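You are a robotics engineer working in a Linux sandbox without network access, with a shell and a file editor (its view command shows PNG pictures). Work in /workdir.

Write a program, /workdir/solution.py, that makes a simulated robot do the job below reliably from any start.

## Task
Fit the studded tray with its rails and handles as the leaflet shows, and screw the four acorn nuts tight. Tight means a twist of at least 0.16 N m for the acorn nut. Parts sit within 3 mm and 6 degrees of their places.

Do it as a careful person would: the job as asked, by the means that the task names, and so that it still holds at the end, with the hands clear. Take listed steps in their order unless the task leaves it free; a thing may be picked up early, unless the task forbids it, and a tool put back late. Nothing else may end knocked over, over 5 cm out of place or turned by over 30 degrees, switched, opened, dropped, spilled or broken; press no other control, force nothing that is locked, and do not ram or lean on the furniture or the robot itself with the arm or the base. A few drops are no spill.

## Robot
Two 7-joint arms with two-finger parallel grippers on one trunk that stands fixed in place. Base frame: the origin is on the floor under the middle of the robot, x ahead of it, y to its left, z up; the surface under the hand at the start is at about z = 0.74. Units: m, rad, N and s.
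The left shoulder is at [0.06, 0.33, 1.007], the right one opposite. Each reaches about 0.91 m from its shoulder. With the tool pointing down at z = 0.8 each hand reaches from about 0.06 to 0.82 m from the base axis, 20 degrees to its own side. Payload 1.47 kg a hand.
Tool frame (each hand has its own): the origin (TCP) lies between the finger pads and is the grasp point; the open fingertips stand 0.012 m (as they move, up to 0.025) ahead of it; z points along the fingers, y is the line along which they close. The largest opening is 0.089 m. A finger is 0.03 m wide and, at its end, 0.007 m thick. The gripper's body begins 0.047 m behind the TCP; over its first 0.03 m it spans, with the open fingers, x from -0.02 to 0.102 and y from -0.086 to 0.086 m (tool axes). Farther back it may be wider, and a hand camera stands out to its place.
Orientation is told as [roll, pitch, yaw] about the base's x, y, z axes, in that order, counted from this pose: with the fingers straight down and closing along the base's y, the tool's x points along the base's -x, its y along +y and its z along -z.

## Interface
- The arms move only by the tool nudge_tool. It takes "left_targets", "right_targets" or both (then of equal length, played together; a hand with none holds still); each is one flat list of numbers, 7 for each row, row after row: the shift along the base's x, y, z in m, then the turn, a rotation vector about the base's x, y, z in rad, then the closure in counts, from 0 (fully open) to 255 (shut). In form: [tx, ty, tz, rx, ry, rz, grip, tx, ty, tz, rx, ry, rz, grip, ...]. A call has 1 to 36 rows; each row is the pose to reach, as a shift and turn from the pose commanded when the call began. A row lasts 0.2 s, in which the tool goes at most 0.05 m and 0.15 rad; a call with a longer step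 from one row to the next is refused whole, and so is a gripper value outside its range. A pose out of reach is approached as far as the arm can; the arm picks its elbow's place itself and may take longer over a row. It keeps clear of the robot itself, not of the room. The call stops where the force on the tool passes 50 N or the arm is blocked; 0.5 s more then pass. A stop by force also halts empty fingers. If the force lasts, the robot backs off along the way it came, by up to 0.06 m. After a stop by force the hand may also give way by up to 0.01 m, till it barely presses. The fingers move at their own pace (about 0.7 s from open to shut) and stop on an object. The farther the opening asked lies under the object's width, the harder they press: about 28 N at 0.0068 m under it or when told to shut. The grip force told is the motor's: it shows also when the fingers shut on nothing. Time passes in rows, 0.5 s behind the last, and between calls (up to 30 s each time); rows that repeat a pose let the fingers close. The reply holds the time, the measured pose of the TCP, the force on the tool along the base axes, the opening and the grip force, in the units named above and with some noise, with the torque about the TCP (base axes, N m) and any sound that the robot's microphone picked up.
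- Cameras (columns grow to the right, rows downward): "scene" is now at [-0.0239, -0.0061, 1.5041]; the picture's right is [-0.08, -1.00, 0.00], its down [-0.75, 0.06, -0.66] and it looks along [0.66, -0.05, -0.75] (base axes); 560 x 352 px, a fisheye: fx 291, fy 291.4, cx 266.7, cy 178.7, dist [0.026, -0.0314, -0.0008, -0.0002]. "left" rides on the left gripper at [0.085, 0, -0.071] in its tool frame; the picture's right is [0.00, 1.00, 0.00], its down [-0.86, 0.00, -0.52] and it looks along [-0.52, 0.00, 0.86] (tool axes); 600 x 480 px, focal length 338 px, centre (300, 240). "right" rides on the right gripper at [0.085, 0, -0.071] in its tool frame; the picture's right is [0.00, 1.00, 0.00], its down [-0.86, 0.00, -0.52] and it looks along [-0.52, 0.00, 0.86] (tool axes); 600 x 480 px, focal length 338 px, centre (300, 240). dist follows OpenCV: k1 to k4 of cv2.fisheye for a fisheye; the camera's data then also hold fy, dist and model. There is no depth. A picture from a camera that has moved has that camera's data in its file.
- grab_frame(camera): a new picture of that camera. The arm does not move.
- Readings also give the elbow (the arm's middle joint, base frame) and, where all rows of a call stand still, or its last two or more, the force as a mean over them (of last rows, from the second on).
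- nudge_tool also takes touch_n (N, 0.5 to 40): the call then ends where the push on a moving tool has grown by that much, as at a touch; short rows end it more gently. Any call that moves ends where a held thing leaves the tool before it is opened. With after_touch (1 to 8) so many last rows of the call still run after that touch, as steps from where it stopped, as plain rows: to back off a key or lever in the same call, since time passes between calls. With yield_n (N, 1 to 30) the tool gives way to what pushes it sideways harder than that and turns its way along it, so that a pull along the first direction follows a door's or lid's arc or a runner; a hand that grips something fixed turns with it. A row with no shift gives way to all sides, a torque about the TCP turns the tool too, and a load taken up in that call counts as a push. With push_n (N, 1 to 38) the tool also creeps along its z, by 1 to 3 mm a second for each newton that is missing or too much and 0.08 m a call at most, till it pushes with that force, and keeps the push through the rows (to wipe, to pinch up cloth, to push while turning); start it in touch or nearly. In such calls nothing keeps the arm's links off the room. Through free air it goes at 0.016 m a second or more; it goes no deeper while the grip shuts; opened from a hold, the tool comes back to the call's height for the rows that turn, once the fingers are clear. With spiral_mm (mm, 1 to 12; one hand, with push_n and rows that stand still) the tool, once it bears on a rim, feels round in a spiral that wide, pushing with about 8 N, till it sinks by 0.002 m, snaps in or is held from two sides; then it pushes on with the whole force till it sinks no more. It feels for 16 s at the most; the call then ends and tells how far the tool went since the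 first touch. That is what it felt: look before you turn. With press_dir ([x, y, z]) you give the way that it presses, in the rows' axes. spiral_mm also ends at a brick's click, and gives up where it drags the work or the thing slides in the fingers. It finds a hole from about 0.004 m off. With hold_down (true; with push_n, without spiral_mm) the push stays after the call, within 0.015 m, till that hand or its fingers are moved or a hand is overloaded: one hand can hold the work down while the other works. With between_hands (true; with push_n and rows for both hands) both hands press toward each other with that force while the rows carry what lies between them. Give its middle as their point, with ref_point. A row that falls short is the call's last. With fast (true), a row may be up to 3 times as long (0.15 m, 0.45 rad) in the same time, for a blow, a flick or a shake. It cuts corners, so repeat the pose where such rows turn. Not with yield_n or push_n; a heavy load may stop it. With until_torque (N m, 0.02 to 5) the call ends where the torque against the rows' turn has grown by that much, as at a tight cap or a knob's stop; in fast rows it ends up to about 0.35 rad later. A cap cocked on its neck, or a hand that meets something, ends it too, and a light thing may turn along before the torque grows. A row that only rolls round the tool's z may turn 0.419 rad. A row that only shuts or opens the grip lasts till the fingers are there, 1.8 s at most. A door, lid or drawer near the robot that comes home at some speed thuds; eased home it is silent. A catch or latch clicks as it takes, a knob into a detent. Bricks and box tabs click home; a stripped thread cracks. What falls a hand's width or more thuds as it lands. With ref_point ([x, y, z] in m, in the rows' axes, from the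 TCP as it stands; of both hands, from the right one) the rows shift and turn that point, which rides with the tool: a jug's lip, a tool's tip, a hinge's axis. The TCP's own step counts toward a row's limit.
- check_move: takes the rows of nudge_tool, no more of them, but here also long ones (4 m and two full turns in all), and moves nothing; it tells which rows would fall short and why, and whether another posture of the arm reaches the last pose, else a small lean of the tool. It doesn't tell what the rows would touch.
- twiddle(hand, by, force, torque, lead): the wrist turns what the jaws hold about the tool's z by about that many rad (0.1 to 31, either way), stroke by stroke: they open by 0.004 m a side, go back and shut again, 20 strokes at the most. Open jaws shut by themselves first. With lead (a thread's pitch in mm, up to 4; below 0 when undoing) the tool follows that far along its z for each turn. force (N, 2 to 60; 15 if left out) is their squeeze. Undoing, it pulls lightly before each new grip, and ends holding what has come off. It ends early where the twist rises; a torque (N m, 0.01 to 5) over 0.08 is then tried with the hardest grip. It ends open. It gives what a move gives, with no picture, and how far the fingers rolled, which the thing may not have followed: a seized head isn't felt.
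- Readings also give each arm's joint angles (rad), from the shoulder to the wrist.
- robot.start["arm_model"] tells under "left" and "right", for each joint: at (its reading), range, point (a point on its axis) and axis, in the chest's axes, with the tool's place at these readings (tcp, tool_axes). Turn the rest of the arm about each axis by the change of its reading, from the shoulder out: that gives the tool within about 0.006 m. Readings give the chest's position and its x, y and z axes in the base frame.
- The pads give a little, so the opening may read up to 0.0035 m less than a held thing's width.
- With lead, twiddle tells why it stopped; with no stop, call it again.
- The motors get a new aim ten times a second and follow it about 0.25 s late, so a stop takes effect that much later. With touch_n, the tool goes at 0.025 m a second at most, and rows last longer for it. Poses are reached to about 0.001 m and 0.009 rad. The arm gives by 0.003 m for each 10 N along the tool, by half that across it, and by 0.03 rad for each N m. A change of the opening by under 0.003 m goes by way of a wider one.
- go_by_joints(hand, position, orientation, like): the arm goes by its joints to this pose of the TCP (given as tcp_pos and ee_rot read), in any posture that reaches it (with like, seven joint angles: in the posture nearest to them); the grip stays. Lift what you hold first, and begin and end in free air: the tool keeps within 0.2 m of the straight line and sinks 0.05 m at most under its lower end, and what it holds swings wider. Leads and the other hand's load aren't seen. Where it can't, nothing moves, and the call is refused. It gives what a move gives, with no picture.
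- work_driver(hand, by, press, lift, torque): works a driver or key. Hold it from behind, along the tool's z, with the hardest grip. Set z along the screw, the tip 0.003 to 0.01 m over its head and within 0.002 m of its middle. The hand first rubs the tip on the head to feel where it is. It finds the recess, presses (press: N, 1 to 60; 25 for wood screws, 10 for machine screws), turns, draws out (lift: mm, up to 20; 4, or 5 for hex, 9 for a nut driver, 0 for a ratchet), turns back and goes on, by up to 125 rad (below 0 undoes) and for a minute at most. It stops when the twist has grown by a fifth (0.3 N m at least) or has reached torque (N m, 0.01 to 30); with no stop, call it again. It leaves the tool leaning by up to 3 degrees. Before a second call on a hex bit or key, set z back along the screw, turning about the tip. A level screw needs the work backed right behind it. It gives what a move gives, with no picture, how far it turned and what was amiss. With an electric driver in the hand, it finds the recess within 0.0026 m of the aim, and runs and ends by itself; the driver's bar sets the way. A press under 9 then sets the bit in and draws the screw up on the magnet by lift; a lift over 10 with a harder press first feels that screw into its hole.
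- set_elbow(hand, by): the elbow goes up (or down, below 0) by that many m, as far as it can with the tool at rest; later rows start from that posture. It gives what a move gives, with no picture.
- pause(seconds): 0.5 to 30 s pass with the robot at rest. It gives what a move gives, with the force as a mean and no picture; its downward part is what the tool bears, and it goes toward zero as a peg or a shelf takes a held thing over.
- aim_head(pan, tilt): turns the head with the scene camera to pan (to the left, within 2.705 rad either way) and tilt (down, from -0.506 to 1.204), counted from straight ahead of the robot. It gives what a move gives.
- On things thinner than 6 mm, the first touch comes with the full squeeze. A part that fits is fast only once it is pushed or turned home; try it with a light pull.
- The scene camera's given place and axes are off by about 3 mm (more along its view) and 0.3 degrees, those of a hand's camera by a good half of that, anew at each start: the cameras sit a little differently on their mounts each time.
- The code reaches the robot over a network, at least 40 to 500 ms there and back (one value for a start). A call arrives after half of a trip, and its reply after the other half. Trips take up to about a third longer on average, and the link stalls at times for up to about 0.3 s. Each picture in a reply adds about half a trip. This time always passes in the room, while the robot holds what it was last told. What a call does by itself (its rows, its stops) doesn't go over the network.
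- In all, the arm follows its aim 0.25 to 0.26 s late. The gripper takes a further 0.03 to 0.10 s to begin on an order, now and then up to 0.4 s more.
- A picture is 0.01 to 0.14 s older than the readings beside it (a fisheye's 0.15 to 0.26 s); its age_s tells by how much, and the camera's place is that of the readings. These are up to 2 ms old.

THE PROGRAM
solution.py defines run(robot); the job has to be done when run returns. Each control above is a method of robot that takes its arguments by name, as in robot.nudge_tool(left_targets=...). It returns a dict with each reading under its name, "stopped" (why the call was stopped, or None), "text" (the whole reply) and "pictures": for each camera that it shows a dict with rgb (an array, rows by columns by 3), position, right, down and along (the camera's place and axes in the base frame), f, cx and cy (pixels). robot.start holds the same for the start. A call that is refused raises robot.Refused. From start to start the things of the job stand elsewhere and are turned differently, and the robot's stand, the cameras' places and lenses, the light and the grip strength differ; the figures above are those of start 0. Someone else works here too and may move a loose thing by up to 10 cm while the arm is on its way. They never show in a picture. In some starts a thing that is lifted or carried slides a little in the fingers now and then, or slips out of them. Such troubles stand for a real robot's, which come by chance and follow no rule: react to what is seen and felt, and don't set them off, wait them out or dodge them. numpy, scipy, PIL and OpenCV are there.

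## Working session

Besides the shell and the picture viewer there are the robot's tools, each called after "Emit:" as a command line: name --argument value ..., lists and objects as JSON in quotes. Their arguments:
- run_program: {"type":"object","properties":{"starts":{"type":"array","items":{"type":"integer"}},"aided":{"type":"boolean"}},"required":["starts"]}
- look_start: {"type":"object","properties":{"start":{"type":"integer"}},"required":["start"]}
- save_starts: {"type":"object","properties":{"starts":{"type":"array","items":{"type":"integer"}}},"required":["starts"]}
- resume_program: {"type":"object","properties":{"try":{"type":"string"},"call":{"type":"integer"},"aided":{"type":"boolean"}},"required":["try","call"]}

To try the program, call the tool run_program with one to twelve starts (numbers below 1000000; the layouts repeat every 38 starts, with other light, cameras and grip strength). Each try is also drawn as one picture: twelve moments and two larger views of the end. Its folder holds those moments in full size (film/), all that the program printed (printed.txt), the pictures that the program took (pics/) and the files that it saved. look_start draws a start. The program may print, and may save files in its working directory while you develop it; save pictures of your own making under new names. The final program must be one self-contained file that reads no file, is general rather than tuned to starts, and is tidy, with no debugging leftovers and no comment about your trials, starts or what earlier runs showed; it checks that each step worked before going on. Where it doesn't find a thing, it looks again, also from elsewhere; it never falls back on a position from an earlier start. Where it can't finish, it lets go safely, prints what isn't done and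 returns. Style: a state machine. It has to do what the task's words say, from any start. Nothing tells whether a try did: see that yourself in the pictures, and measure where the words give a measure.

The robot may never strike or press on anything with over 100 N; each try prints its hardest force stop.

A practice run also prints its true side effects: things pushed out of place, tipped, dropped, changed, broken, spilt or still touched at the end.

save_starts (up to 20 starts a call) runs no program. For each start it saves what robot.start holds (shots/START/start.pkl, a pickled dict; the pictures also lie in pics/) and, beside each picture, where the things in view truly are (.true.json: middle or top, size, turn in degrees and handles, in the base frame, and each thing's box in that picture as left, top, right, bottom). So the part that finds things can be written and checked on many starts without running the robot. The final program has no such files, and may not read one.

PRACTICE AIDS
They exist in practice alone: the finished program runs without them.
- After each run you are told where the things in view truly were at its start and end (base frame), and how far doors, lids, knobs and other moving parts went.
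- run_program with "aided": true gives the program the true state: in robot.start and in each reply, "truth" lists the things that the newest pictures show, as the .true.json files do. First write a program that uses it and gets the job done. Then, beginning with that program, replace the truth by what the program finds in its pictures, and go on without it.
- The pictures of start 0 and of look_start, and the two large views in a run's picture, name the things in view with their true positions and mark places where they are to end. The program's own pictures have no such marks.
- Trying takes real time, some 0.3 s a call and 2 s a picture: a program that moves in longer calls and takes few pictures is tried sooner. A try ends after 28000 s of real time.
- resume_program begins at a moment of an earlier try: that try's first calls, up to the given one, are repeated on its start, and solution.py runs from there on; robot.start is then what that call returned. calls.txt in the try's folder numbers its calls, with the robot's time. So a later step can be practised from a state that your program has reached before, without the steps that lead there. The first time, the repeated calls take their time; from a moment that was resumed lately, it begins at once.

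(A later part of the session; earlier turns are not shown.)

```bash
cd /workdir; cat src/f_job.py | head -620
```

```text
# ---------------------------------------------------------------- the job

SURVEY = [(0.3, (0, 0.4)), (0.25, (0.4, 0)), (0.2, (0, 0)), (0.25, (-0.45, 0)), (0.25, (0, -0.45)), (0, (0, 0.2))]
HEAD_POSES = [(0.0, 0.95), (0.3, 0.8), (-0.3, 1.1)]
SPIRAL = [0.67 * MM * k ** 0.5 * heading(3 * k ** 0.5) for k in range(1, 43)]
BACK_OFF, THREAD, NUT_GAP = 25 * MM, 6.5 * MM, 31 * MM
TIGHT = 0.16
PATIENCE = 15


class Job:
    """A state machine: each state is a method that does one step, checks it and returns the next state."""

    def __init__(self, robot):
        self.link = Link(robot)
        self.arms = [Arm(self.link, 'left'), Arm(self.link, 'right')]
        self.board = self.tray = self.fixtures = self.part = self.plan = self.held = None
        self.tumblers, self.clutter = [], np.full(SPACE.size[::-1], TABLE, np.float32)
        self.loose, self.doubted, self.filled, self.unchecked, self.slack = [], [], set(), set(), set()
        self.surveys, self.setbacks, self.calibrated, self.stale = 0, collections.Counter(), False, True

    def run(self, state=None):
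        state = state or self.choose
        while state:
            note('==', state.__name__, self.link.state['clock'], self.arm.name)  #DEV
            try:
                state = state()
            except (Trouble, ValueError, cv2.error) as trouble:
                print(f'{state.__name__}: {trouble}')
                note('!!!!', state.__name__, trouble)  #DEV
                self.setbacks[self.due] += 1
                state = self.recover if self.setbacks[self.due] < PATIENCE + 4 else self.finish
            dump(self)  #DEV

    # ------------------------------------------------------------ what is known

    @property
    def arm(self):
        return self.arms[0]

    @property
    def unfinished(self):
        return [seat.kind for k, seat in enumerate(SEATS) if k not in self.filled or k in self.slack]

    @property
    def due(self):
        """The kind of part that the leaflet asks for next."""
        return next(iter(self.unfinished), None)

    def seated(self, seats):
        return [SEATS[k].carried(self.tray.p, self.tray.R) for k in seats]

    def others(self):
        """All parts but the one that is being dealt with."""
        return [part for part in self.loose if part is not self.part] + self.seated(self.filled)

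    def terrain(self, parts=None):
        parts = self.loose + self.seated(self.filled) if parts is None else parts
        return Terrain(self.clutter, [thing for thing in (self.board, self.tray) if thing] + parts)

    def plan_part(self):
        seats = [k for k, seat in enumerate(SEATS) if seat.kind == self.part.kind == self.due and k not in self.filled]
        luck = 0.01 + 0.1 * self.setbacks[self.due]
        return plan_step(self.part, seats, self.board, self.tray, self.arms, self.terrain(self.others()), luck)

    # ------------------------------------------------------------ moves that several states share

    def park(self, arm):
        self.terrain().travel(arm, *arm.parking)

    def use(self, arm):
        if arm is not self.arm:
            self.park(self.arm)
            self.arms.reverse()

    def backed_off(self, p, R):
        """For a hand's pose: the place a little back along the fingers, and the one over that, above all things."""
        back = p - BACK_OFF * R[:, 2]
        return back, back + max(0.005 - self.terrain().headroom(back, R, Arm.OPEN), 0.01) * UP

    def withdraw(self):
        self.arm.go(*[(place, self.arm.R) for place in self.backed_off(self.arm.p, self.arm.R)])

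    def reach(self, p, R, gap):
        """Brings the open fingers from above to a pose, feeling their way."""
        self.arm.grip(gap)
        for place, within in (self.backed_off(p, R)[0], 1.2 * MM), (p, 0.7 * MM):
            if self.arm.creep(place, R, 3) and np.linalg.norm(self.arm.p - place) > 3 * MM:
                raise Trouble('something is in the way of the fingers')
            self.arm.settle(place, R, within)

    def let_go(self):
        self.arm.grip(self.plan.gap)
        self.held = None
        self.withdraw()

    def work_down(self, way, enough, lowest):
        """Presses the part down till the hand rests low enough or gets to its lowest; while it hangs, it follows the way."""
        arm, sank = self.arm, np.inf
        while arm.p[2] > lowest and (sank > MM or arm.p[2] > enough):
            if sank > MM:
                poses = [(arm.p, arm.R)] * min(int((arm.p[2] - lowest) / (3 * MM)) + 2, 14)
            elif way:
                poses, way = way[:6], way[6:]
            else:
                raise Trouble(f'the {self.held.kind} does not go onto its stud')
            sank = arm.press(poses)
            note('  press', len(way), 'sank %.1f over %.1f' % (sank / MM, (arm.p[2] - lowest) / MM), np.round((arm.p - self.held.frame_at(self.plan.goal.thing)[0])[:2] / MM, 1), arm.reading('contact_force'))  #DEV
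            if not arm.holding:
                raise Trouble(f'the {self.held.kind} has left the fingers')

    def arc(self, start, end, rows):
        """Hand poses that swing round the nut from a pose to an angle, counted from the middle of the stroke."""
        (p, R), held = start, self.plan.grip.held
        angle = end - rotvec(R @ held.frame_at(self.plan.goal.thing)[1].T)[2]
        turns = [turn(angle * (k + 1) / rows * UP) for k in range(rows)]
        return [(p + (R - T @ R) @ held.p, T @ R) for T in turns]

    def twist(self, poses, gaps=None, **options):
        """Turns the nut through the poses; returns the twist on it at the end."""
        stopped = self.arm.play(poses, gaps, **options)
        if not self.arm.holding or stopped and 'torque' not in stopped:
            raise Trouble(f'the stroke went wrong: {stopped or "the nut is gone"}')
        return self.arm.reading('wrist_torque')[2]

    def stroke(self, rows, end=-SWING, **options):
        """Opens, swings back as far as the handle's leg allows, grips the nut anew and turns it; returns the twist."""
        arm, grip = self.arm, self.plan.grip
        arm.play([(arm.p, arm.R)] + self.arc((arm.p, arm.R), SWING, 3), [NUT_GAP] * 4, fast=True)
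        start = grip.held.frame_at(self.plan.goal.thing.moved(0, SWING * UP))
        lead, poses = arm.route(start), [start] + self.arc(start, end, rows)
        return self.twist(lead + poses, [NUT_GAP] * len(lead) + [grip.width - 0.011] * len(poses), **options)

    def see(self, terrain, target, distance, dislike):
        """A list with a view of the target, empty if the hand has no place to see it from."""
        self.arm.gap = Arm.OPEN
        pose = terrain.viewpoint(self.arm, target, distance, dislike)
        if pose is None:
            return []
        terrain.travel(self.arm, *pose)
        return [self.arm.look()]

    def see_around(self, targets, distance, slant):
        """Views of the targets, each from another side."""
        views, sides, terrain = [], [], self.terrain()

        def dislike(back, _):
            nearest = np.min([angle_between(back, side) for side in sides + [-UP]], axis=0)
            return 50 * abs(angle_between(back, UP) - slant) + 80 * np.maximum(1.4 * slant - nearest, 0)

        for target in targets:
            views += self.see(terrain, target, distance, dislike)
            sides += [unit(view.position - target) for view in views[-1:]]
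        return views

    def track_tray(self, views):
        """Checks the tray's pose in the views, and takes it anew from more views if it has shifted."""
        for more in (0, 3):
            views = views + self.see_around([self.tray.p + 0.04 * (-1) ** k * self.tray.R[:, 0] for k in range(more)], 0.23, 0.3)
            sightings = [(view, *sight_tray(view.without(self.seated(self.filled)), self.tray)) for view in views]
            sightings = [sighting for sighting in sightings if sighting[1].score >= 15]
            if sightings:
                tray = fit_rings([(view, marks) for view, _, marks in sightings], sightings[0][1])
                shift = np.linalg.norm(self.tray.local(STUDS @ tray.R.T + tray.p) - STUDS, axis=1).max()
                note('  tray', more, len(sightings), tray.score, tray.cover, 'shift %.2f' % (shift / MM), error(tray))  #DEV
                if tray.score >= 30 and tray.cover >= 6 and (more or shift < 0.6 * MM):
                    self.tray = tray if more else self.tray
                    return
        self.stale = True
        raise Trouble('the tray is not where it was')

    # ------------------------------------------------------------ states

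    def choose(self):
        """Takes up the next part that is due or, if none can be got at, one that lies in its way."""
        if self.setbacks[self.due] > PATIENCE:
            return self.finish
        if self.stale or self.unchecked or self.slack:
            return self.survey if self.stale else self.confirm if self.unchecked else self.return_to_nut
        if not self.due:
            return self.finish
        if not self.filled and self.surveys < 4 and footing(self.tray, self.board).min() < 2 * MM:
            return self.secure_tray
        wanted = [part for part in self.loose if part.kind == self.due]
        near = [part for part in self.loose if part not in wanted and any(apart(part.p, one.p) < 0.1 for one in wanted)]
        for self.part in wanted + near:
            plan = self.plan_part()
            if plan:
                self.use(plan.arm)
                return self.inspect
        self.stale = True
        raise Trouble(f'no hand can get at a {self.due}' if wanted else f'no loose {self.due} is in sight')

    def survey(self):
        """Finds the board, the tray, the things around them and the loose parts; each survey looks from other places."""
        self.surveys += 1
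        for arm in self.arms:
            self.park(arm)
        pan, tilt = HEAD_POSES[(self.surveys - 1) % len(HEAD_POSES)]
        self.link.call('aim_head', pan=pan, tilt=tilt)
        scene = View(self.link.call('grab_frame', camera='scene')['pictures']['scene'])
        board = find_slab([scene], Grid((0.6, 0), (0.45, 0.7), 5 * MM), 'board', FELT)
        note('  board', board.cover, board.p)  #DEV
        if board.cover < 0.15:
            raise Trouble('the board is not in sight')
        views, sightings, terrain = [], [], self.terrain()
        for arm in list(self.arms):
            self.use(arm)
            for y, (ahead, aside) in SURVEY:
                wish = turn(UP * (self.surveys - 1)) @ unit([ahead, aside * arm.side, 1])
                views += self.see(terrain, board.p + [0, y * arm.side, 0], 0.38, lambda back, _: 100 * angle_between(back, wish))
            tray = find_slab(views, Grid(board.p, (0.24, 0.4), 4 * MM), 'tray', TRAY_FLOOR)
            for k, wish in enumerate(() if self.calibrated else np.linspace(-2, 2, 6) * arm.side):
                for view in self.see(terrain, tray.p + 0.05 * (-1) ** k * tray.R[:, 0], 0.23, lambda back, twist:
                                     30 * abs(twist - wish) + 30 * abs(angle_between(back, UP) - 0.44 * (k % 3 == 1))):
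                    sightings.append((view, sight_tray(view, tray)[1]))
        keep('survey', views)  #DEV
        if self.calibrated:
            self.tray = min(twins(tray), key=lambda twin: np.linalg.norm(twin.R - self.tray.R))
            self.track_tray([])
        else:
            self.calibrate(sightings, tray)
        for view in views:
            view.place(view.arm.mount)
        self.board = Match(views, board, 0.02, len(views)).fit(board, LEVEL, [UP], (4, 2, 1, 0.5))
        self.board.R = self.board.R @ turn(UP * np.pi * (self.board.R[0, 0] < 0))
        self.map_clutter(views)
        self.loose = find_parts(views, self.board, self.tray, self.clutter, self.seated(self.filled))
        self.loose.sort(key=lambda part: (part.cover < 0.3 or part.in_sight < 0.85, -round(part.tilt),
                                          part.p[0] if part.kind == 'rail' else -part.p[1]))
        for part in self.loose: note('  found', part.kind, round(np.degrees(part.tilt)), '%.2f' % part.cover, part.p, error(part))  #DEV
        self.stale = False
        return self.choose

    def calibrate(self, sightings, tray):
        """Finds how the cameras sit on the hands, from close views of the tray."""
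        tray = fit_rings(sightings, tray, self.arms)
        note('  calibrated', tray.score, sum(len(marks) for _, marks in sightings), error(tray), *[arm.mount * 1000 for arm in self.arms])  #DEV
        if tray.score < max(200, 0.8 * sum(len(marks) for _, marks in sightings)):
            for arm in self.arms:
                arm.mount = np.zeros(9)
            raise Trouble('the cameras do not agree on the tray')
        self.tray, self.calibrated = tray, True

    def map_clutter(self, views):
        """Maps what stands around the board: the large things once, before a part can have rolled against them."""
        seen = find_tumblers(views, self.board)
        self.tumblers = seen + [old for old in self.tumblers if all(apart(old.p, new.p) > 0.03 for new in seen)]
        if self.fixtures is None:
            self.fixtures = find_fixtures([view.without(seen) for view in views], self.board)
        self.clutter = fill(self.fixtures.copy(), [SPACE.cells(tumbler.outline()[0]) for tumbler in self.tumblers], 0.8)

    def secure_tray(self):
        """Takes a corner of the tray that overhangs the board by its stud, lifts it a little and slides it onto the board."""
        self.stale = True
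        stud, shift = safer_footing(self.tray, self.board, Terrain(self.clutter, [self.board] + self.loose))
        grasp = Thing('baluster', stud + 0.025 * UP)
        plan = plan_move(grasp, fitting_grips('baluster'), sources(grasp), self.arms, self.terrain(), 0.01)
        if not plan:
            raise Trouble('no hand can get at the stud')
        self.use(plan.arm)
        arm, (p, R) = plan.arm, plan.grip.held.frame_at(plan.source)
        self.terrain().travel(arm, self.backed_off(p + 0.02 * UP, R)[1], R)
        self.reach(p, R, plan.gap)
        arm.grip(0)
        note('  secure', footing(self.tray, self.board) / MM, shift / MM, plan.grip.lean, arm.width, arm.reading('contact_force'))  #DEV
        if not 3 * MM < arm.width < 8 * MM:
            raise Trouble('the fingers did not get the stud')
        arm.follow(arm.route((p + 3 * MM * UP, R), (p + 3 * MM * UP + shift, R), (p + shift, R), step=3 * MM))
        note('  secured', arm.width, arm.reading('contact_force'), arm.reading('wrist_torque'))  #DEV
        arm.grip(plan.gap)
        self.withdraw()
        return self.choose

    def inspect(self):
        """Looks at the part from close by, to tell what it is and just how it lies."""
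        guess = self.part
        reach = {'rail': 0.07, 'handle': 0.03}.get(guess.kind, 0)
        views = self.see_around([guess.p + k * reach * guess.R[:, 0] for k in (1, 0, -1)], 0.2, 0.7 if guess.kind in SMALL else 0.45)
        views = [view.without(self.others()) for view in views]
        part = recognise(views, guess, levels_under(guess, self.board, self.tray), (1.5, 0.7, 0.3))
        note('  seen', part.kind, round(np.degrees(part.tilt)), '%.2f' % part.cover, part.p, error(part), 'moved %.1f' % (apart(part.p, guess.p) / MM), len(views))  #DEV
        keep('inspect', views, part=(part.kind, part.p, part.R))  #DEV
        self.loose.remove(guess)
        if len(views) < 2 or part.cover < 0.35 or not plausible(part, views):
            self.stale = sum(other.kind == guess.kind for other in self.loose) < self.unfinished.count(guess.kind)
            raise Trouble(f'the {guess.kind} is not where it was')
        self.part = part
        self.loose.insert(0, part)
        self.plan = self.plan_part() if part.kind == guess.kind and apart(part.p, guess.p) < 0.015 else None
        if not self.plan:
            self.setbacks[self.due] += 0.5
            return self.choose
        note('  plan', self.plan.arm.name, '%.2f' % self.plan.merit, 'gap', self.plan.gap, 'lean', np.array(self.plan.grip.lean), 'held', self.plan.grip.held.p / MM, 'seat', self.plan.goal.seat, self.plan.goal.thing.p, round(np.degrees(self.plan.goal.thing.tilt)))  #DEV
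        return self.pick

    def pick(self):
        """Takes a last look from above the part, goes down round it and grips it."""
        plan, part = self.plan, self.part
        self.use(plan.arm)
        arm, (p, R) = plan.arm, plan.grip.held.frame_at(plan.source)
        self.terrain().travel(arm, self.backed_off(p, R)[1], R)
        view = arm.look().without(self.others())
        keep('hover', [view], part=(part.kind, part.p, part.R))  #DEV
        now = Match([view], part, 0.015).fit(part, LEVEL, [], (2, 1, 0.5))
        note('  hover %.2f %.2f %.2f' % (part.cover, now.cover, part.in_sight), (now.p - part.p) @ R / MM, 'pose', arm.reading('joint angles'), 'ease %.2f' % arm.ease(p, R))  #DEV
        in_sight = part.in_sight > 0.3 and not hidden(cv2.dilate(self.clutter, disc(21)), part.p, unit(view.position - part.p))
        shifted = now.cover < 0.2 or apart(now.p, part.p) > (3 if part.kind in SMALL else 4.5) * MM
        if in_sight and shifted and all(apart(part.p, place) > 3 * MM for place in self.doubted):
            self.doubted.append(part.p)
            raise Trouble(f'the {part.kind} has moved')
        self.reach(p, R, plan.gap)
        shift = (p - arm.p) @ arm.R * [1, 0, 1]
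        arm.grip(max(plan.grip.width - 0.011, 0))
        note('  gripped', arm.width, 'shift', shift / MM, arm.reading('contact_force'), arm.reading('grip_force'))  #DEV
        if abs(arm.width - plan.grip.width) > 1 * MM + 0.13 * plan.grip.width:
            raise Trouble(f'the fingers did not get the {part.kind}')
        self.loose.remove(part)
        self.held = plan.grip.held.moved(shift)
        return self.carry

    def carry(self):
        """Brings the part above its goal and, before it is fitted, looks whether it still lies in the fingers as it did."""
        arm, goal = self.arm, self.plan.goal
        p, R = self.held.frame_at(goal.thing)
        rise = 0.025 if goal.seat is None else STUD_TOP + 0.015 - goal.thing.foot
        droop = 0.6 if self.held.kind == 'handle' and abs(self.held.p[0]) > 0.05 else 0.08
        load = skin(self.held.solid(), 8 * MM)
        self.terrain().travel(arm, p + rise * UP, R, [load @ turn([0, angle, 0]) for angle in (-droop, droop)])
        if not arm.holding:
            raise Trouble(f'the {self.held.kind} has left the fingers')
        if goal.seat is None:
            return self.set_down
        part, view = self.held.carried(arm.p, arm.R), arm.look()
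        keep('held', [view], part=(self.held.kind, self.held.p, self.held.R))  #DEV
        log_held(self, view)  #DEV
        if Match([view], part, 0.015).rate(part).cover < 0.2:
            raise Trouble(f'the {part.kind} has slid in the fingers')
        return self.start_nut if part.kind == 'nut' else self.slide_on

    def set_down(self):
        """Lowers the part till it touches, and lets go."""
        arm, goal = self.arm, self.plan.goal.thing
        arm.lower(self.held.frame_at(goal)[0][2] - 0.03)
        part = self.held.carried(arm.p, arm.R)
        note('  set down', (part.p - goal.p) / MM, arm.width)  #DEV
        self.loose.insert(0, part if part.tilt > 0.5 or part.kind not in SMALL else Thing(part.kind, part.p))
        self.setbacks[self.due] += 0.4
        self.let_go()
        return self.choose

    def slide_on(self):
        """Slides a baluster, rail or handle down its studs and lets it go there."""
        arm, goal, kind = self.arm, self.plan.goal, self.held.kind
        p, R = self.held.frame_at(goal.thing)
        top = p[2] + STUD_TOP - goal.thing.foot
        arm.settle(np.append(p[:2], top + 0.005), R)
        way = [(p + step, turn(0.012 * np.sin(k) * (kind != 'baluster') * UP) @ R) for k, step in enumerate(SPIRAL)]
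        if kind == 'baluster':
            self.work_down(way, top - 0.02, p[2])
        else:
            self.work_down(way, p[2] + 3 * MM, p[2] - 5 * MM)
            if arm.p[2] < p[2] - 4 * MM:
                raise Trouble(f'the {kind} finds nothing to rest on')
        self.filled.add(goal.seat)
        self.unchecked.add(goal.seat)
        self.let_go()
        return self.choose

    def start_nut(self):
        """Lands the nut a little aside on its stud's tip, and slides it over till it drops onto the thread."""
        arm, goal = self.arm, self.plan.goal
        p, R = self.held.frame_at(goal.thing.moved(0, SWING * UP))
        top = p[2] + STUD_TOP - goal.thing.foot
        arm.settle(np.append(p[:2], top + 0.004) + 5 * MM * R[:, 1], R)
        self.work_down([], np.inf, top - 0.008)
        if arm.p[2] < top - 0.007:
            raise Trouble('the nut does not meet its stud')
        way = [p + k * MM * R[:, 1] for k in (4, 3, 2, 1, 0, 0)] + [p + step for step in SPIRAL]
        self.work_down([(place, R) for place in way], arm.p[2] - 1.3 * MM, top - 0.012)
        self.filled.add(goal.seat)
        self.slack.add(goal.seat)
        place, self.held = np.append(self.held.carried(arm.p, arm.R).p[:2], goal.thing.p[2]), None
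        self.plan = self.plan._replace(goal=goal._replace(thing=Thing('nut', place, goal.thing.R)))
        self.twist(self.arc((arm.p, arm.R), -SWING, 9), until_torque=2.5 * TIGHT)
        return self.screw

    def return_to_nut(self):
        """Puts the open fingers round a nut that is on its stud but not tight."""
        seat = min(self.slack)
        nut, = self.seated([seat])
        self.plan = plan_move(nut, fitting_grips('nut'), seat_goals(self.tray, [seat]), self.arms, self.terrain(), 0.3)
        if not self.plan:
            raise Trouble('no hand can get at the nut on its stud')
        self.use(self.plan.arm)
        p, R = self.plan.grip.held.frame_at(self.plan.goal.thing)
        self.terrain().travel(self.arm, self.backed_off(p, R)[1], R)
        self.reach(p, R, self.plan.gap)
        return self.screw

    def screw(self):
        """Runs the nut down its stud till it begins to resist."""
        for _ in range(45):
            if self.stroke(9, until_torque=2.5 * TIGHT) > TIGHT / 2:
                note('  snug after', _ + 1, self.arm.reading('wrist_torque')[2])  #DEV
                return self.tighten
        raise Trouble('the nut does not run down its stud')

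    def tighten(self):
        """Draws the nut up with brisk strokes, in which the pads bite best, and reads in slow ones what twist it withstands."""
        arm, twists = self.arm, []
        for margin in (np.inf, 1.45, 1.3, 1.1, 1.1, 1.1, 1.1):
            for _ in range(6):
                self.stroke(3, fast=True)
            latest = [self.stroke(1, 0.8 * SWING)]
            latest += [self.twist(arm.route(pose)) for pose in self.arc((arm.p, arm.R), -0.75 * SWING, 9)]
            twists += latest
            log_nut(self, latest)  #DEV
            if max(latest) < 0.7 * TIGHT:
                self.setbacks['nut'] += 0.25
                return self.screw if self.setbacks['nut'] < PATIENCE else self.recover
            if sum(twist > margin * TIGHT for twist in twists) >= 3:
                self.slack.remove(self.plan.goal.seat)
                self.unchecked.add(self.plan.goal.seat)
                self.let_go()
                return self.choose
        raise Trouble('the nut does not get tight')

    def confirm(self):
        """Looks whether a part sits on its seat and the tray is still in place."""
        seat = min(self.unchecked)
        views = self.see_around([(self.seated([seat])[0].p + self.tray.p) / 2] * 2, 0.23, 0.45)
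        self.track_tray(views)
        part = self.seated([seat])[0].moved(THREAD / 2 * UP * (seat in self.slack))
        Match(views, part, 0.015).rate(part)
        log_confirm(self, views, seat, part)  #DEV
        self.unchecked.remove(seat)
        if part.cover < 0.25:
            self.filled.remove(seat)
            self.slack.discard(seat)
            self.stale = True
            raise Trouble(f'the {part.kind} is not on its seat')
        return self.choose

    def recover(self):
        """Puts back what the hand still holds, or else frees the hand and notes what has to be looked at again."""
        arm, goal = self.arm, self.plan and self.plan.goal
        if self.held:
            self.stale = True
            if not arm.holding and goal.seat is not None and apart(self.held.carried(arm.p, arm.R).p, goal.thing.p) < 0.015:
                self.filled.add(goal.seat)
                self.unchecked.add(goal.seat)
                self.slack.update([goal.seat] if self.held.kind == 'nut' else [])
            elif arm.holding and goal.thing is not self.plan.source:
                self.plan = self.plan._replace(goal=Goal(self.plan.source, 0, None))
                return self.carry
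            elif arm.holding:
                arm.lower(TABLE + 0.02)
        self.held = None
        self.unchecked |= self.slack
        self.loose.sort(key=lambda part: part is self.part)
        if arm.gap < Arm.OPEN:
            arm.grip(arm.width + 8 * MM)
            self.withdraw()
        return self.choose

    def finish(self):
        """Takes the hands away and tells what is left to do."""
        for arm in self.arms:
            with contextlib.suppress(Trouble):
                self.park(arm)
        left = collections.Counter(self.unfinished)
        print('Not done: ' + ', '.join(f'{count} x {kind}' for kind, count in left.items()) if left else 'The tray is done.')


def run(robot):
    Job(robot).run()
```

```bash
cd /workdir; cat src/a_geometry.py src/c_arm.py
```

```text
"""Fits the studded tray with balusters, rails and handles, and screws its four acorn nuts tight."""
import collections
import contextlib
import copy
import functools
import itertools

import cv2
import numpy as np
from scipy.optimize import least_squares
from scipy.spatial import ConvexHull
from scipy.spatial.transform import Rotation

MM = 0.001
UP = np.array([0.0, 0.0, 1.0])
LEVEL = [(1.0, 0.0, 0.0), (0.0, 1.0, 0.0)]
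TOOL_DOWN = np.diag([-1.0, 1.0, -1.0])
TABLE, FELT, RACK, TRAY_FLOOR, ALL_CLEAR, STUD_TOP = 0.740, 0.752, 0.760, 0.763, 0.805, 0.816
STUDS = np.array([[120, 72, 0], [120, -72, 0], [-120, -72, 0], [-120, 72, 0]]) * MM


class Trouble(Exception):
    """A step did not work out."""


# ---------------------------------------------------------------- geometry

def unit(v):
    v = np.asarray(v, float)
    return v / np.maximum(np.linalg.norm(v, axis=-1, keepdims=True), 1e-12)


def dot(a, b):
    return np.sum(a * b, axis=-1)


def square_to(v, axis):
    return unit(v - dot(v, axis)[..., None] * axis)


def angle_between(a, b):
    return np.arccos(np.clip(dot(a, b), -1, 1))


def lean(a, b):
    """The shortest rotation from one direction to another."""
    return unit(np.cross(a, b)) * angle_between(a, b)


def heading(angle):
    return np.array([np.cos(angle), np.sin(angle), 0.0])


def azimuth(v):
    return np.arctan2(v[1], v[0])


def wrap(angle):
    return (angle + np.pi) % (2 * np.pi) - np.pi


def apart(a, b):
    return np.hypot(a[0] - b[0], a[1] - b[1])


def turn(vector):
    return cv2.Rodrigues(np.asarray(vector, float))[0]


def rotvec(matrix):
    return Rotation.from_matrix(matrix).as_rotvec()


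def circle(count):
    return np.arange(count) * 2 * np.pi / count


def either_way(values):
    return sorted({sign * value for value in values for sign in (1, -1)})


def tool_axes(side, pitch=0.0):
    """Tool pointing down with its camera toward the azimuth side; a positive pitch raises the camera."""
    return turn(UP * (side + np.pi)) @ turn([0.0, pitch, 0.0]) @ TOOL_DOWN


# ---------------------------------------------------------------- shapes: lists of convex pieces, given in mm

def lathe(*profile, x=0.0):
    return np.array([[x + r * np.cos(a), r * np.sin(a), z] for z, r in profile for a in circle(20)]) * MM


def block(xs, ys, zs):
    return np.array(list(itertools.product(xs, ys, zs))) * MM


def rod(a, b, radius):
    along = unit(np.subtract(b, a))
    across = unit(np.cross(along, [0.1, 0.2, 1.0]))
    return np.array([end + radius * turn(along * t) @ across for end in (a, b) for t in circle(12)]) * MM


def wire(path, radius):
    return [rod(a, b, radius) for a, b in zip(path, path[1:])]


def eyes(x):
    return [lathe((-4, 8.7), (4, 8.7), x=s * x) for s in (1, -1)]


def rounded(x, y, z, radius):
    centres = [(x - radius, y - radius), (radius - x, y - radius), (radius - x, radius - y), (x - radius, radius - y)]
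    path = [[*centre, z] + radius * heading((k + t) * np.pi / 2) for k, centre in enumerate(centres) for t in (0, 0.5, 1)]
    return path + path[:1]


def gripper(gap):
    """The fingers with their links, then the body, its back box and the camera, in the tool frame."""
    y, tip = gap / MM / 2, np.interp(gap, [0.03, 0.06, 0.089], [25, 21, 12])
    pieces = []
    for s in (1, -1):
        finger = [(y, tip), (y + 7, tip), (y + 12, tip - 22), (y + 19, tip - 45), (y, tip - 50)]
        link = [(y + 19, tip - 45), (y + 52, tip - 72), (50, -80), (y, tip - 50)]
        pieces += [np.array([[x, s * a, b] for a, b in outline for x in (-half, half)]) * MM
                   for outline, half in ((finger, 15), (link, 10))]
    body = np.vstack([block((-20, 20), (-52, 52), (-47,)), block((-40, 40), (-53, 53), (-150, -290))])
    return pieces + [body, block((-54, -20), (-20, 20), (-120, -85)), block((66, 102), (-22, 22), (-90, -55))]


OUTLINE = {
    'baluster': [lathe((-14, 9), (-11.5, 9), (-9.8, 6)), lathe((14, 9), (11.5, 9), (9.8, 6)),
                 lathe((-10, 6), (10, 6)), lathe((-7.5, 6), (-3.5, 8.2), (0, 8.75), (3.5, 8.2), (7.5, 6))],
    'nut': [lathe((-15, 7.5), (-10, 7.5)), lathe((-11, 7.5), (-9.5, 12), (2, 11.8), (6.5, 10), (11, 2.5)),
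            lathe((10.5, 2.3), (12.7, 3.6), (15, 1.5))],
    'rail': eyes(120) + [block((-114, 114), (-5.7, 5.7), (-4, 4))],
    'handle': eyes(72) + [piece for s in (1, -1) for piece in
                          wire([(s * 66, 0, -1), (s * 52.5, 0, 1), (s * 45, 0, 18), (s * 37.5, 0, 34), (s * 28.5, 0, 38.3)], 3)],
    'barrel': [rod((-28, 0, 38.3), (28, 0, 38.3), 7.7)],
    'tumbler': [lathe((0, 18), (58, 24.5))],
    'rim': wire([23.3 * heading(a) + 57.5 * UP for a in np.linspace(0, 2 * np.pi, 13)], 1.5),
    'tray': [block((-133, 133), (-85, 85), (0,))],
    'lip': wire(rounded(135, 87, 3, 14), 2.5),
    'board': [block((-176, 176), (-296, 296), (0,))],
}
BULK = {
    'handle': OUTLINE['barrel'],
    'tray': OUTLINE['lip'] + [lathe((53, 3)) + stud for stud in STUDS],
    'board': [block((-180, 180), (-300, 300), (0,))] + [block((100, 180), (s * 79, s * 91), (8,)) for s in (1, -1)]
             + [lathe((9, 2.5)) + np.array([x, y, 0]) * MM for x in (-102, 42) for y in (-190, 190)],
}


class Thing:
    """A kind of thing at a pose; its outline is what shows in the colour it is found by."""

    def __init__(self, kind, p, R=np.eye(3)):
        self.kind, self.p, self.R = kind, np.array(p, float), R
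        self.score = self.cover = self.in_sight = 0.0

    def moved(self, shift=0.0, rotation=(0, 0, 0)):
        return Thing(self.kind, self.p + shift, turn(rotation) @ self.R)

    def outline(self):
        return [piece @ self.R.T + self.p for piece in OUTLINE[self.kind]]

    def solid(self):
        return self.outline() + [piece @ self.R.T + self.p for piece in BULK.get(self.kind, [])]

    def local(self, p):
        return (p - self.p) @ self.R

    def carried(self, p, R):
        """This thing, given in a frame, as seen from outside when that frame has the pose p, R."""
        return Thing(self.kind, p + R @ self.p, R @ self.R)

    def within(self, p, R):
        return Thing(self.kind, (self.p - p) @ R, R.T @ self.R)

    def frame_at(self, goal):
        """The pose of this thing's frame that brings the thing to the goal."""
        R = goal.R @ self.R.T
        return goal.p - R @ self.p, R

    @property
    def foot(self):
        return min(piece[:, 2].min() for piece in self.solid())

    @property
    def tilt(self):
        return float(angle_between(self.R[:, 2], UP))

    def resting(self, level):
        return self.moved(UP * (level - self.foot))


SEATS = ([Thing('baluster', stud + 14 * MM * UP) for stud in STUDS]
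         + [Thing('rail', np.array([0, y, 32]) * MM) for y in (72, -72)]
         + [Thing('handle', np.array([x, 0, 40]) * MM, turn(UP * np.pi / 2)) for x in (120, -120)]
         + [Thing('nut', stud + 59 * MM * UP, turn(UP * np.pi / 2)) for stud in STUDS])


# ---------------------------------------------------------------- the arms

class Link:
    """The robot with its latest readings."""

    def __init__(self, robot):
        self.robot, self.state = robot, robot.start

    def call(self, control, **arguments):
        try:
            reply = getattr(self.robot, control)(**arguments)
        except self.robot.Refused as refusal:
            raise Trouble(f'{control} was refused: {refusal}') from refusal
        if 'left_tcp_pos' in reply:
            self.state = reply
        trace(self, control, arguments, reply)  #DEV
        return reply


class Arm:
    """One arm; its mount holds the corrections to its camera's place and axes and to its own place."""

    OPEN = 0.089
    UPPER, FORE, FORE_DIP, WRIST_OUT, WRIST_BACK = 0.2977, 0.351, 0.222, 0.076, 0.247

    def __init__(self, link, name):
        self.link, self.name, self.side = link, name, 1 if name == 'left' else -1
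        self.shoulder = np.add(link.state['chest position'], link.state['arm_model'][name]['point'][0])
        self.mount, self.gap = np.zeros(9), self.OPEN

    def reading(self, key):
        return np.array(self.link.state[f'{self.name}_{key}'], float)

    @property
    def p(self):
        return self.reading('tcp_pos') + self.mount[6:]

    @property
    def R(self):
        return Rotation.from_euler('xyz', self.reading('ee_rot')).as_matrix() @ TOOL_DOWN

    @property
    def width(self):
        return float(self.reading('gripper_width'))

    @property
    def holding(self):
        return self.width > self.gap + 4 * MM

    def posture(self, p, R):
        """For tool poses, with the elbow up: the wrist's place, the bend and roll there, and the hand's twist."""
        x, z = R[..., 0], R[..., 2]
        out = unit((p - self.shoulder) * [1, 1, 0])
        for _ in range(4):
            wrist = p - self.WRIST_BACK * z - self.WRIST_OUT * out
            along = unit(wrist - self.shoulder)
            stretch = np.clip(dot(wrist - self.shoulder, along), 0.1, self.UPPER + self.FORE - 1e-4)[..., None]
            dip = np.arccos((stretch ** 2 + self.FORE ** 2 - self.UPPER ** 2) / (2 * stretch * self.FORE)) + self.FORE_DIP
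            fore = np.cos(dip) * along - np.sin(dip) * square_to(UP, along)
            out = square_to(fore, z)
        twist = np.arctan2(dot(np.cross(out, x), z), dot(out, x))
        return wrist, angle_between(fore, z), angle_between(out, square_to(UP, fore)), twist

    def ease(self, p, R):
        """How far inside its limits the arm is at tool poses: 1 is comfortable, below 0 out of reach."""
        wrist, bend, roll, twist = self.posture(p, R)
        stretch = np.linalg.norm(wrist - self.shoulder, axis=-1)
        elbow_room = np.linalg.norm((np.array([wrist, p]) - self.shoulder * [1, -1, 1])[..., :2], axis=-1).min(axis=0)
        margins = [(0.638 - stretch) / 0.05, (stretch - 0.2) / 0.05, (2.65 - abs(twist)) / 0.4, (bend - 0.2) / 0.5,
                   (2.3 - bend) / 0.3, (1.9 - roll) / 0.5, (wrist[..., 0] - 0.14) / 0.05, (wrist[..., 2] - 0.83) / 0.02,
                   (self.side * wrist[..., 1] + 0.2) / 0.05, (elbow_room - 0.27) / 0.05]
        return np.minimum(np.min(margins, axis=0), 1.0)

    def route(self, *waypoints, step=0.04, swing=0.13):
        """Row poses through the waypoints; the hand turns the way round that keeps it off its stop."""
        p0, R0 = self.p, self.R
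        joint = -self.side * self.reading('joint angles')[6]
        twist = joint + wrap(self.posture(p0, R0)[3] - joint)
        poses = []
        for p1, R1 in waypoints:
            tip = lean(R0[:, 2], R1[:, 2])
            roll = rotvec((turn(tip) @ R0).T @ R1)[2]
            goal = self.posture(p1, R1)[3]
            if apart(p0, p1) > 0.05 or abs(roll) > 0.5:
                roll += 2 * np.pi * np.round((goal - twist - roll) / (2 * np.pi))
                twist = goal
            count = int(max(np.linalg.norm(p1 - p0) / step, np.hypot(roll, np.linalg.norm(tip)) / swing)) + 1
            poses += [(p0 + s * (p1 - p0), turn(s * tip) @ R0 @ turn(s * roll * UP)) for s in np.arange(1, count + 1) / count]
            p0, R0 = p1, R1
        return poses

    def play(self, poses, gaps=None, **options):
        """One call of rows; returns why it stopped, if it did."""
        gaps = gaps or [self.gap] * len(poses)
        self.gap, p0, R0 = gaps[-1], self.p, self.R
        rows = [[*(p - p0), *rotvec(R @ R0.T), np.clip(255 * (1 - gap / self.OPEN), 0, 255)] for (p, R), gap in zip(poses, gaps)]
        return self.link.call('nudge_tool', **{f'{self.name}_targets': np.ravel(rows).tolist()}, **options)['stopped']

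    def follow(self, poses):
        for k in range(0, len(poses), 20):
            lead = self.route(poses[k], step=0.048, swing=0.145)
            stopped = 'it is far off its way' if len(lead) > 6 else self.play(lead + (poses + poses[-1:])[k + 1:k + 21])
            if stopped:
                raise Trouble(f'the {self.name} arm was stopped: {stopped}')
        if np.linalg.norm(self.p - poses[-1][0]) > 0.02:
            raise Trouble(f'the {self.name} arm fell short')

    def go(self, *waypoints):
        self.follow(self.route(*waypoints))

    def settle(self, p, R, within=0.7 * MM):
        for _ in range(4):
            slant = np.linalg.norm(rotvec(R @ self.R.T))
            if apart(self.p, p) < within and abs(self.p[2] - p[2]) < 3 * within and slant < 7 * within:
                return
            self.play(self.route((p, R)))
        if np.linalg.norm(self.p - p) > 3 * MM:
            raise Trouble(f'the {self.name} arm cannot hold its pose')

    def creep(self, p, R, force):
        """Goes straight to a pose, slowly; tells whether a touch ended the move."""
        return bool(self.play(self.route((p, R), step=max(0.005, np.linalg.norm(p - self.p) / 35)), touch_n=force))

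    def lower(self, z):
        return self.creep(np.append(self.p[:2], z), self.R, 2.5)

    def press(self, poses):
        """Presses lightly down while passing over the poses; returns how far the hand sank."""
        z = self.p[2]
        self.play([(np.append(p[:2], z), R) for p, R in poses], push_n=4, press_dir=[0, 0, -1])
        return z - self.p[2]

    def grip(self, gap):
        self.play([(self.p, self.R)], [gap])

    def look(self):
        view = View(self.link.call('grab_frame', camera=self.name)['pictures'][self.name], self)  #DEV
        view.truth, view.read = TRUTH[0], {k: v for k, v in self.link.state.items() if k.startswith(('left_', 'right_', 'clock'))}  #DEV
        return view  #DEV
        return View(self.link.call('grab_frame', camera=self.name)['pictures'][self.name], self)

    @property
    def parking(self):
        return np.array([0.46, 0.55 * self.side, 1.03]), tool_axes(0.3 * self.side)

    def raise_elbow(self):
        """Brings an elbow that has swung aside back up; an arm that has swung right over starts again from its parking pose."""
        for _ in range(2):
            if abs(self.reading('joint angles')[2]) > 0.6:
                self.link.call('set_elbow', hand=self.name, by=0.2)
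        joints = self.reading('joint angles')
        if abs(joints[2]) > 1.5 or abs(joints[4]) > 2.3 or joints[5] < 0:
            note('  UNTANGLE', joints)  #DEV
            p, R = self.parking
            self.play(self.route((np.append(self.p[:2], max(self.p[2], p[2])), self.R)))
            self.link.call('go_by_joints', hand=self.name, position=p.tolist(), like=[0, 0.2, 0, 1.7, 0, 1.4, 0],
                           orientation=Rotation.from_matrix(R @ TOOL_DOWN).as_euler('xyz').tolist())
```

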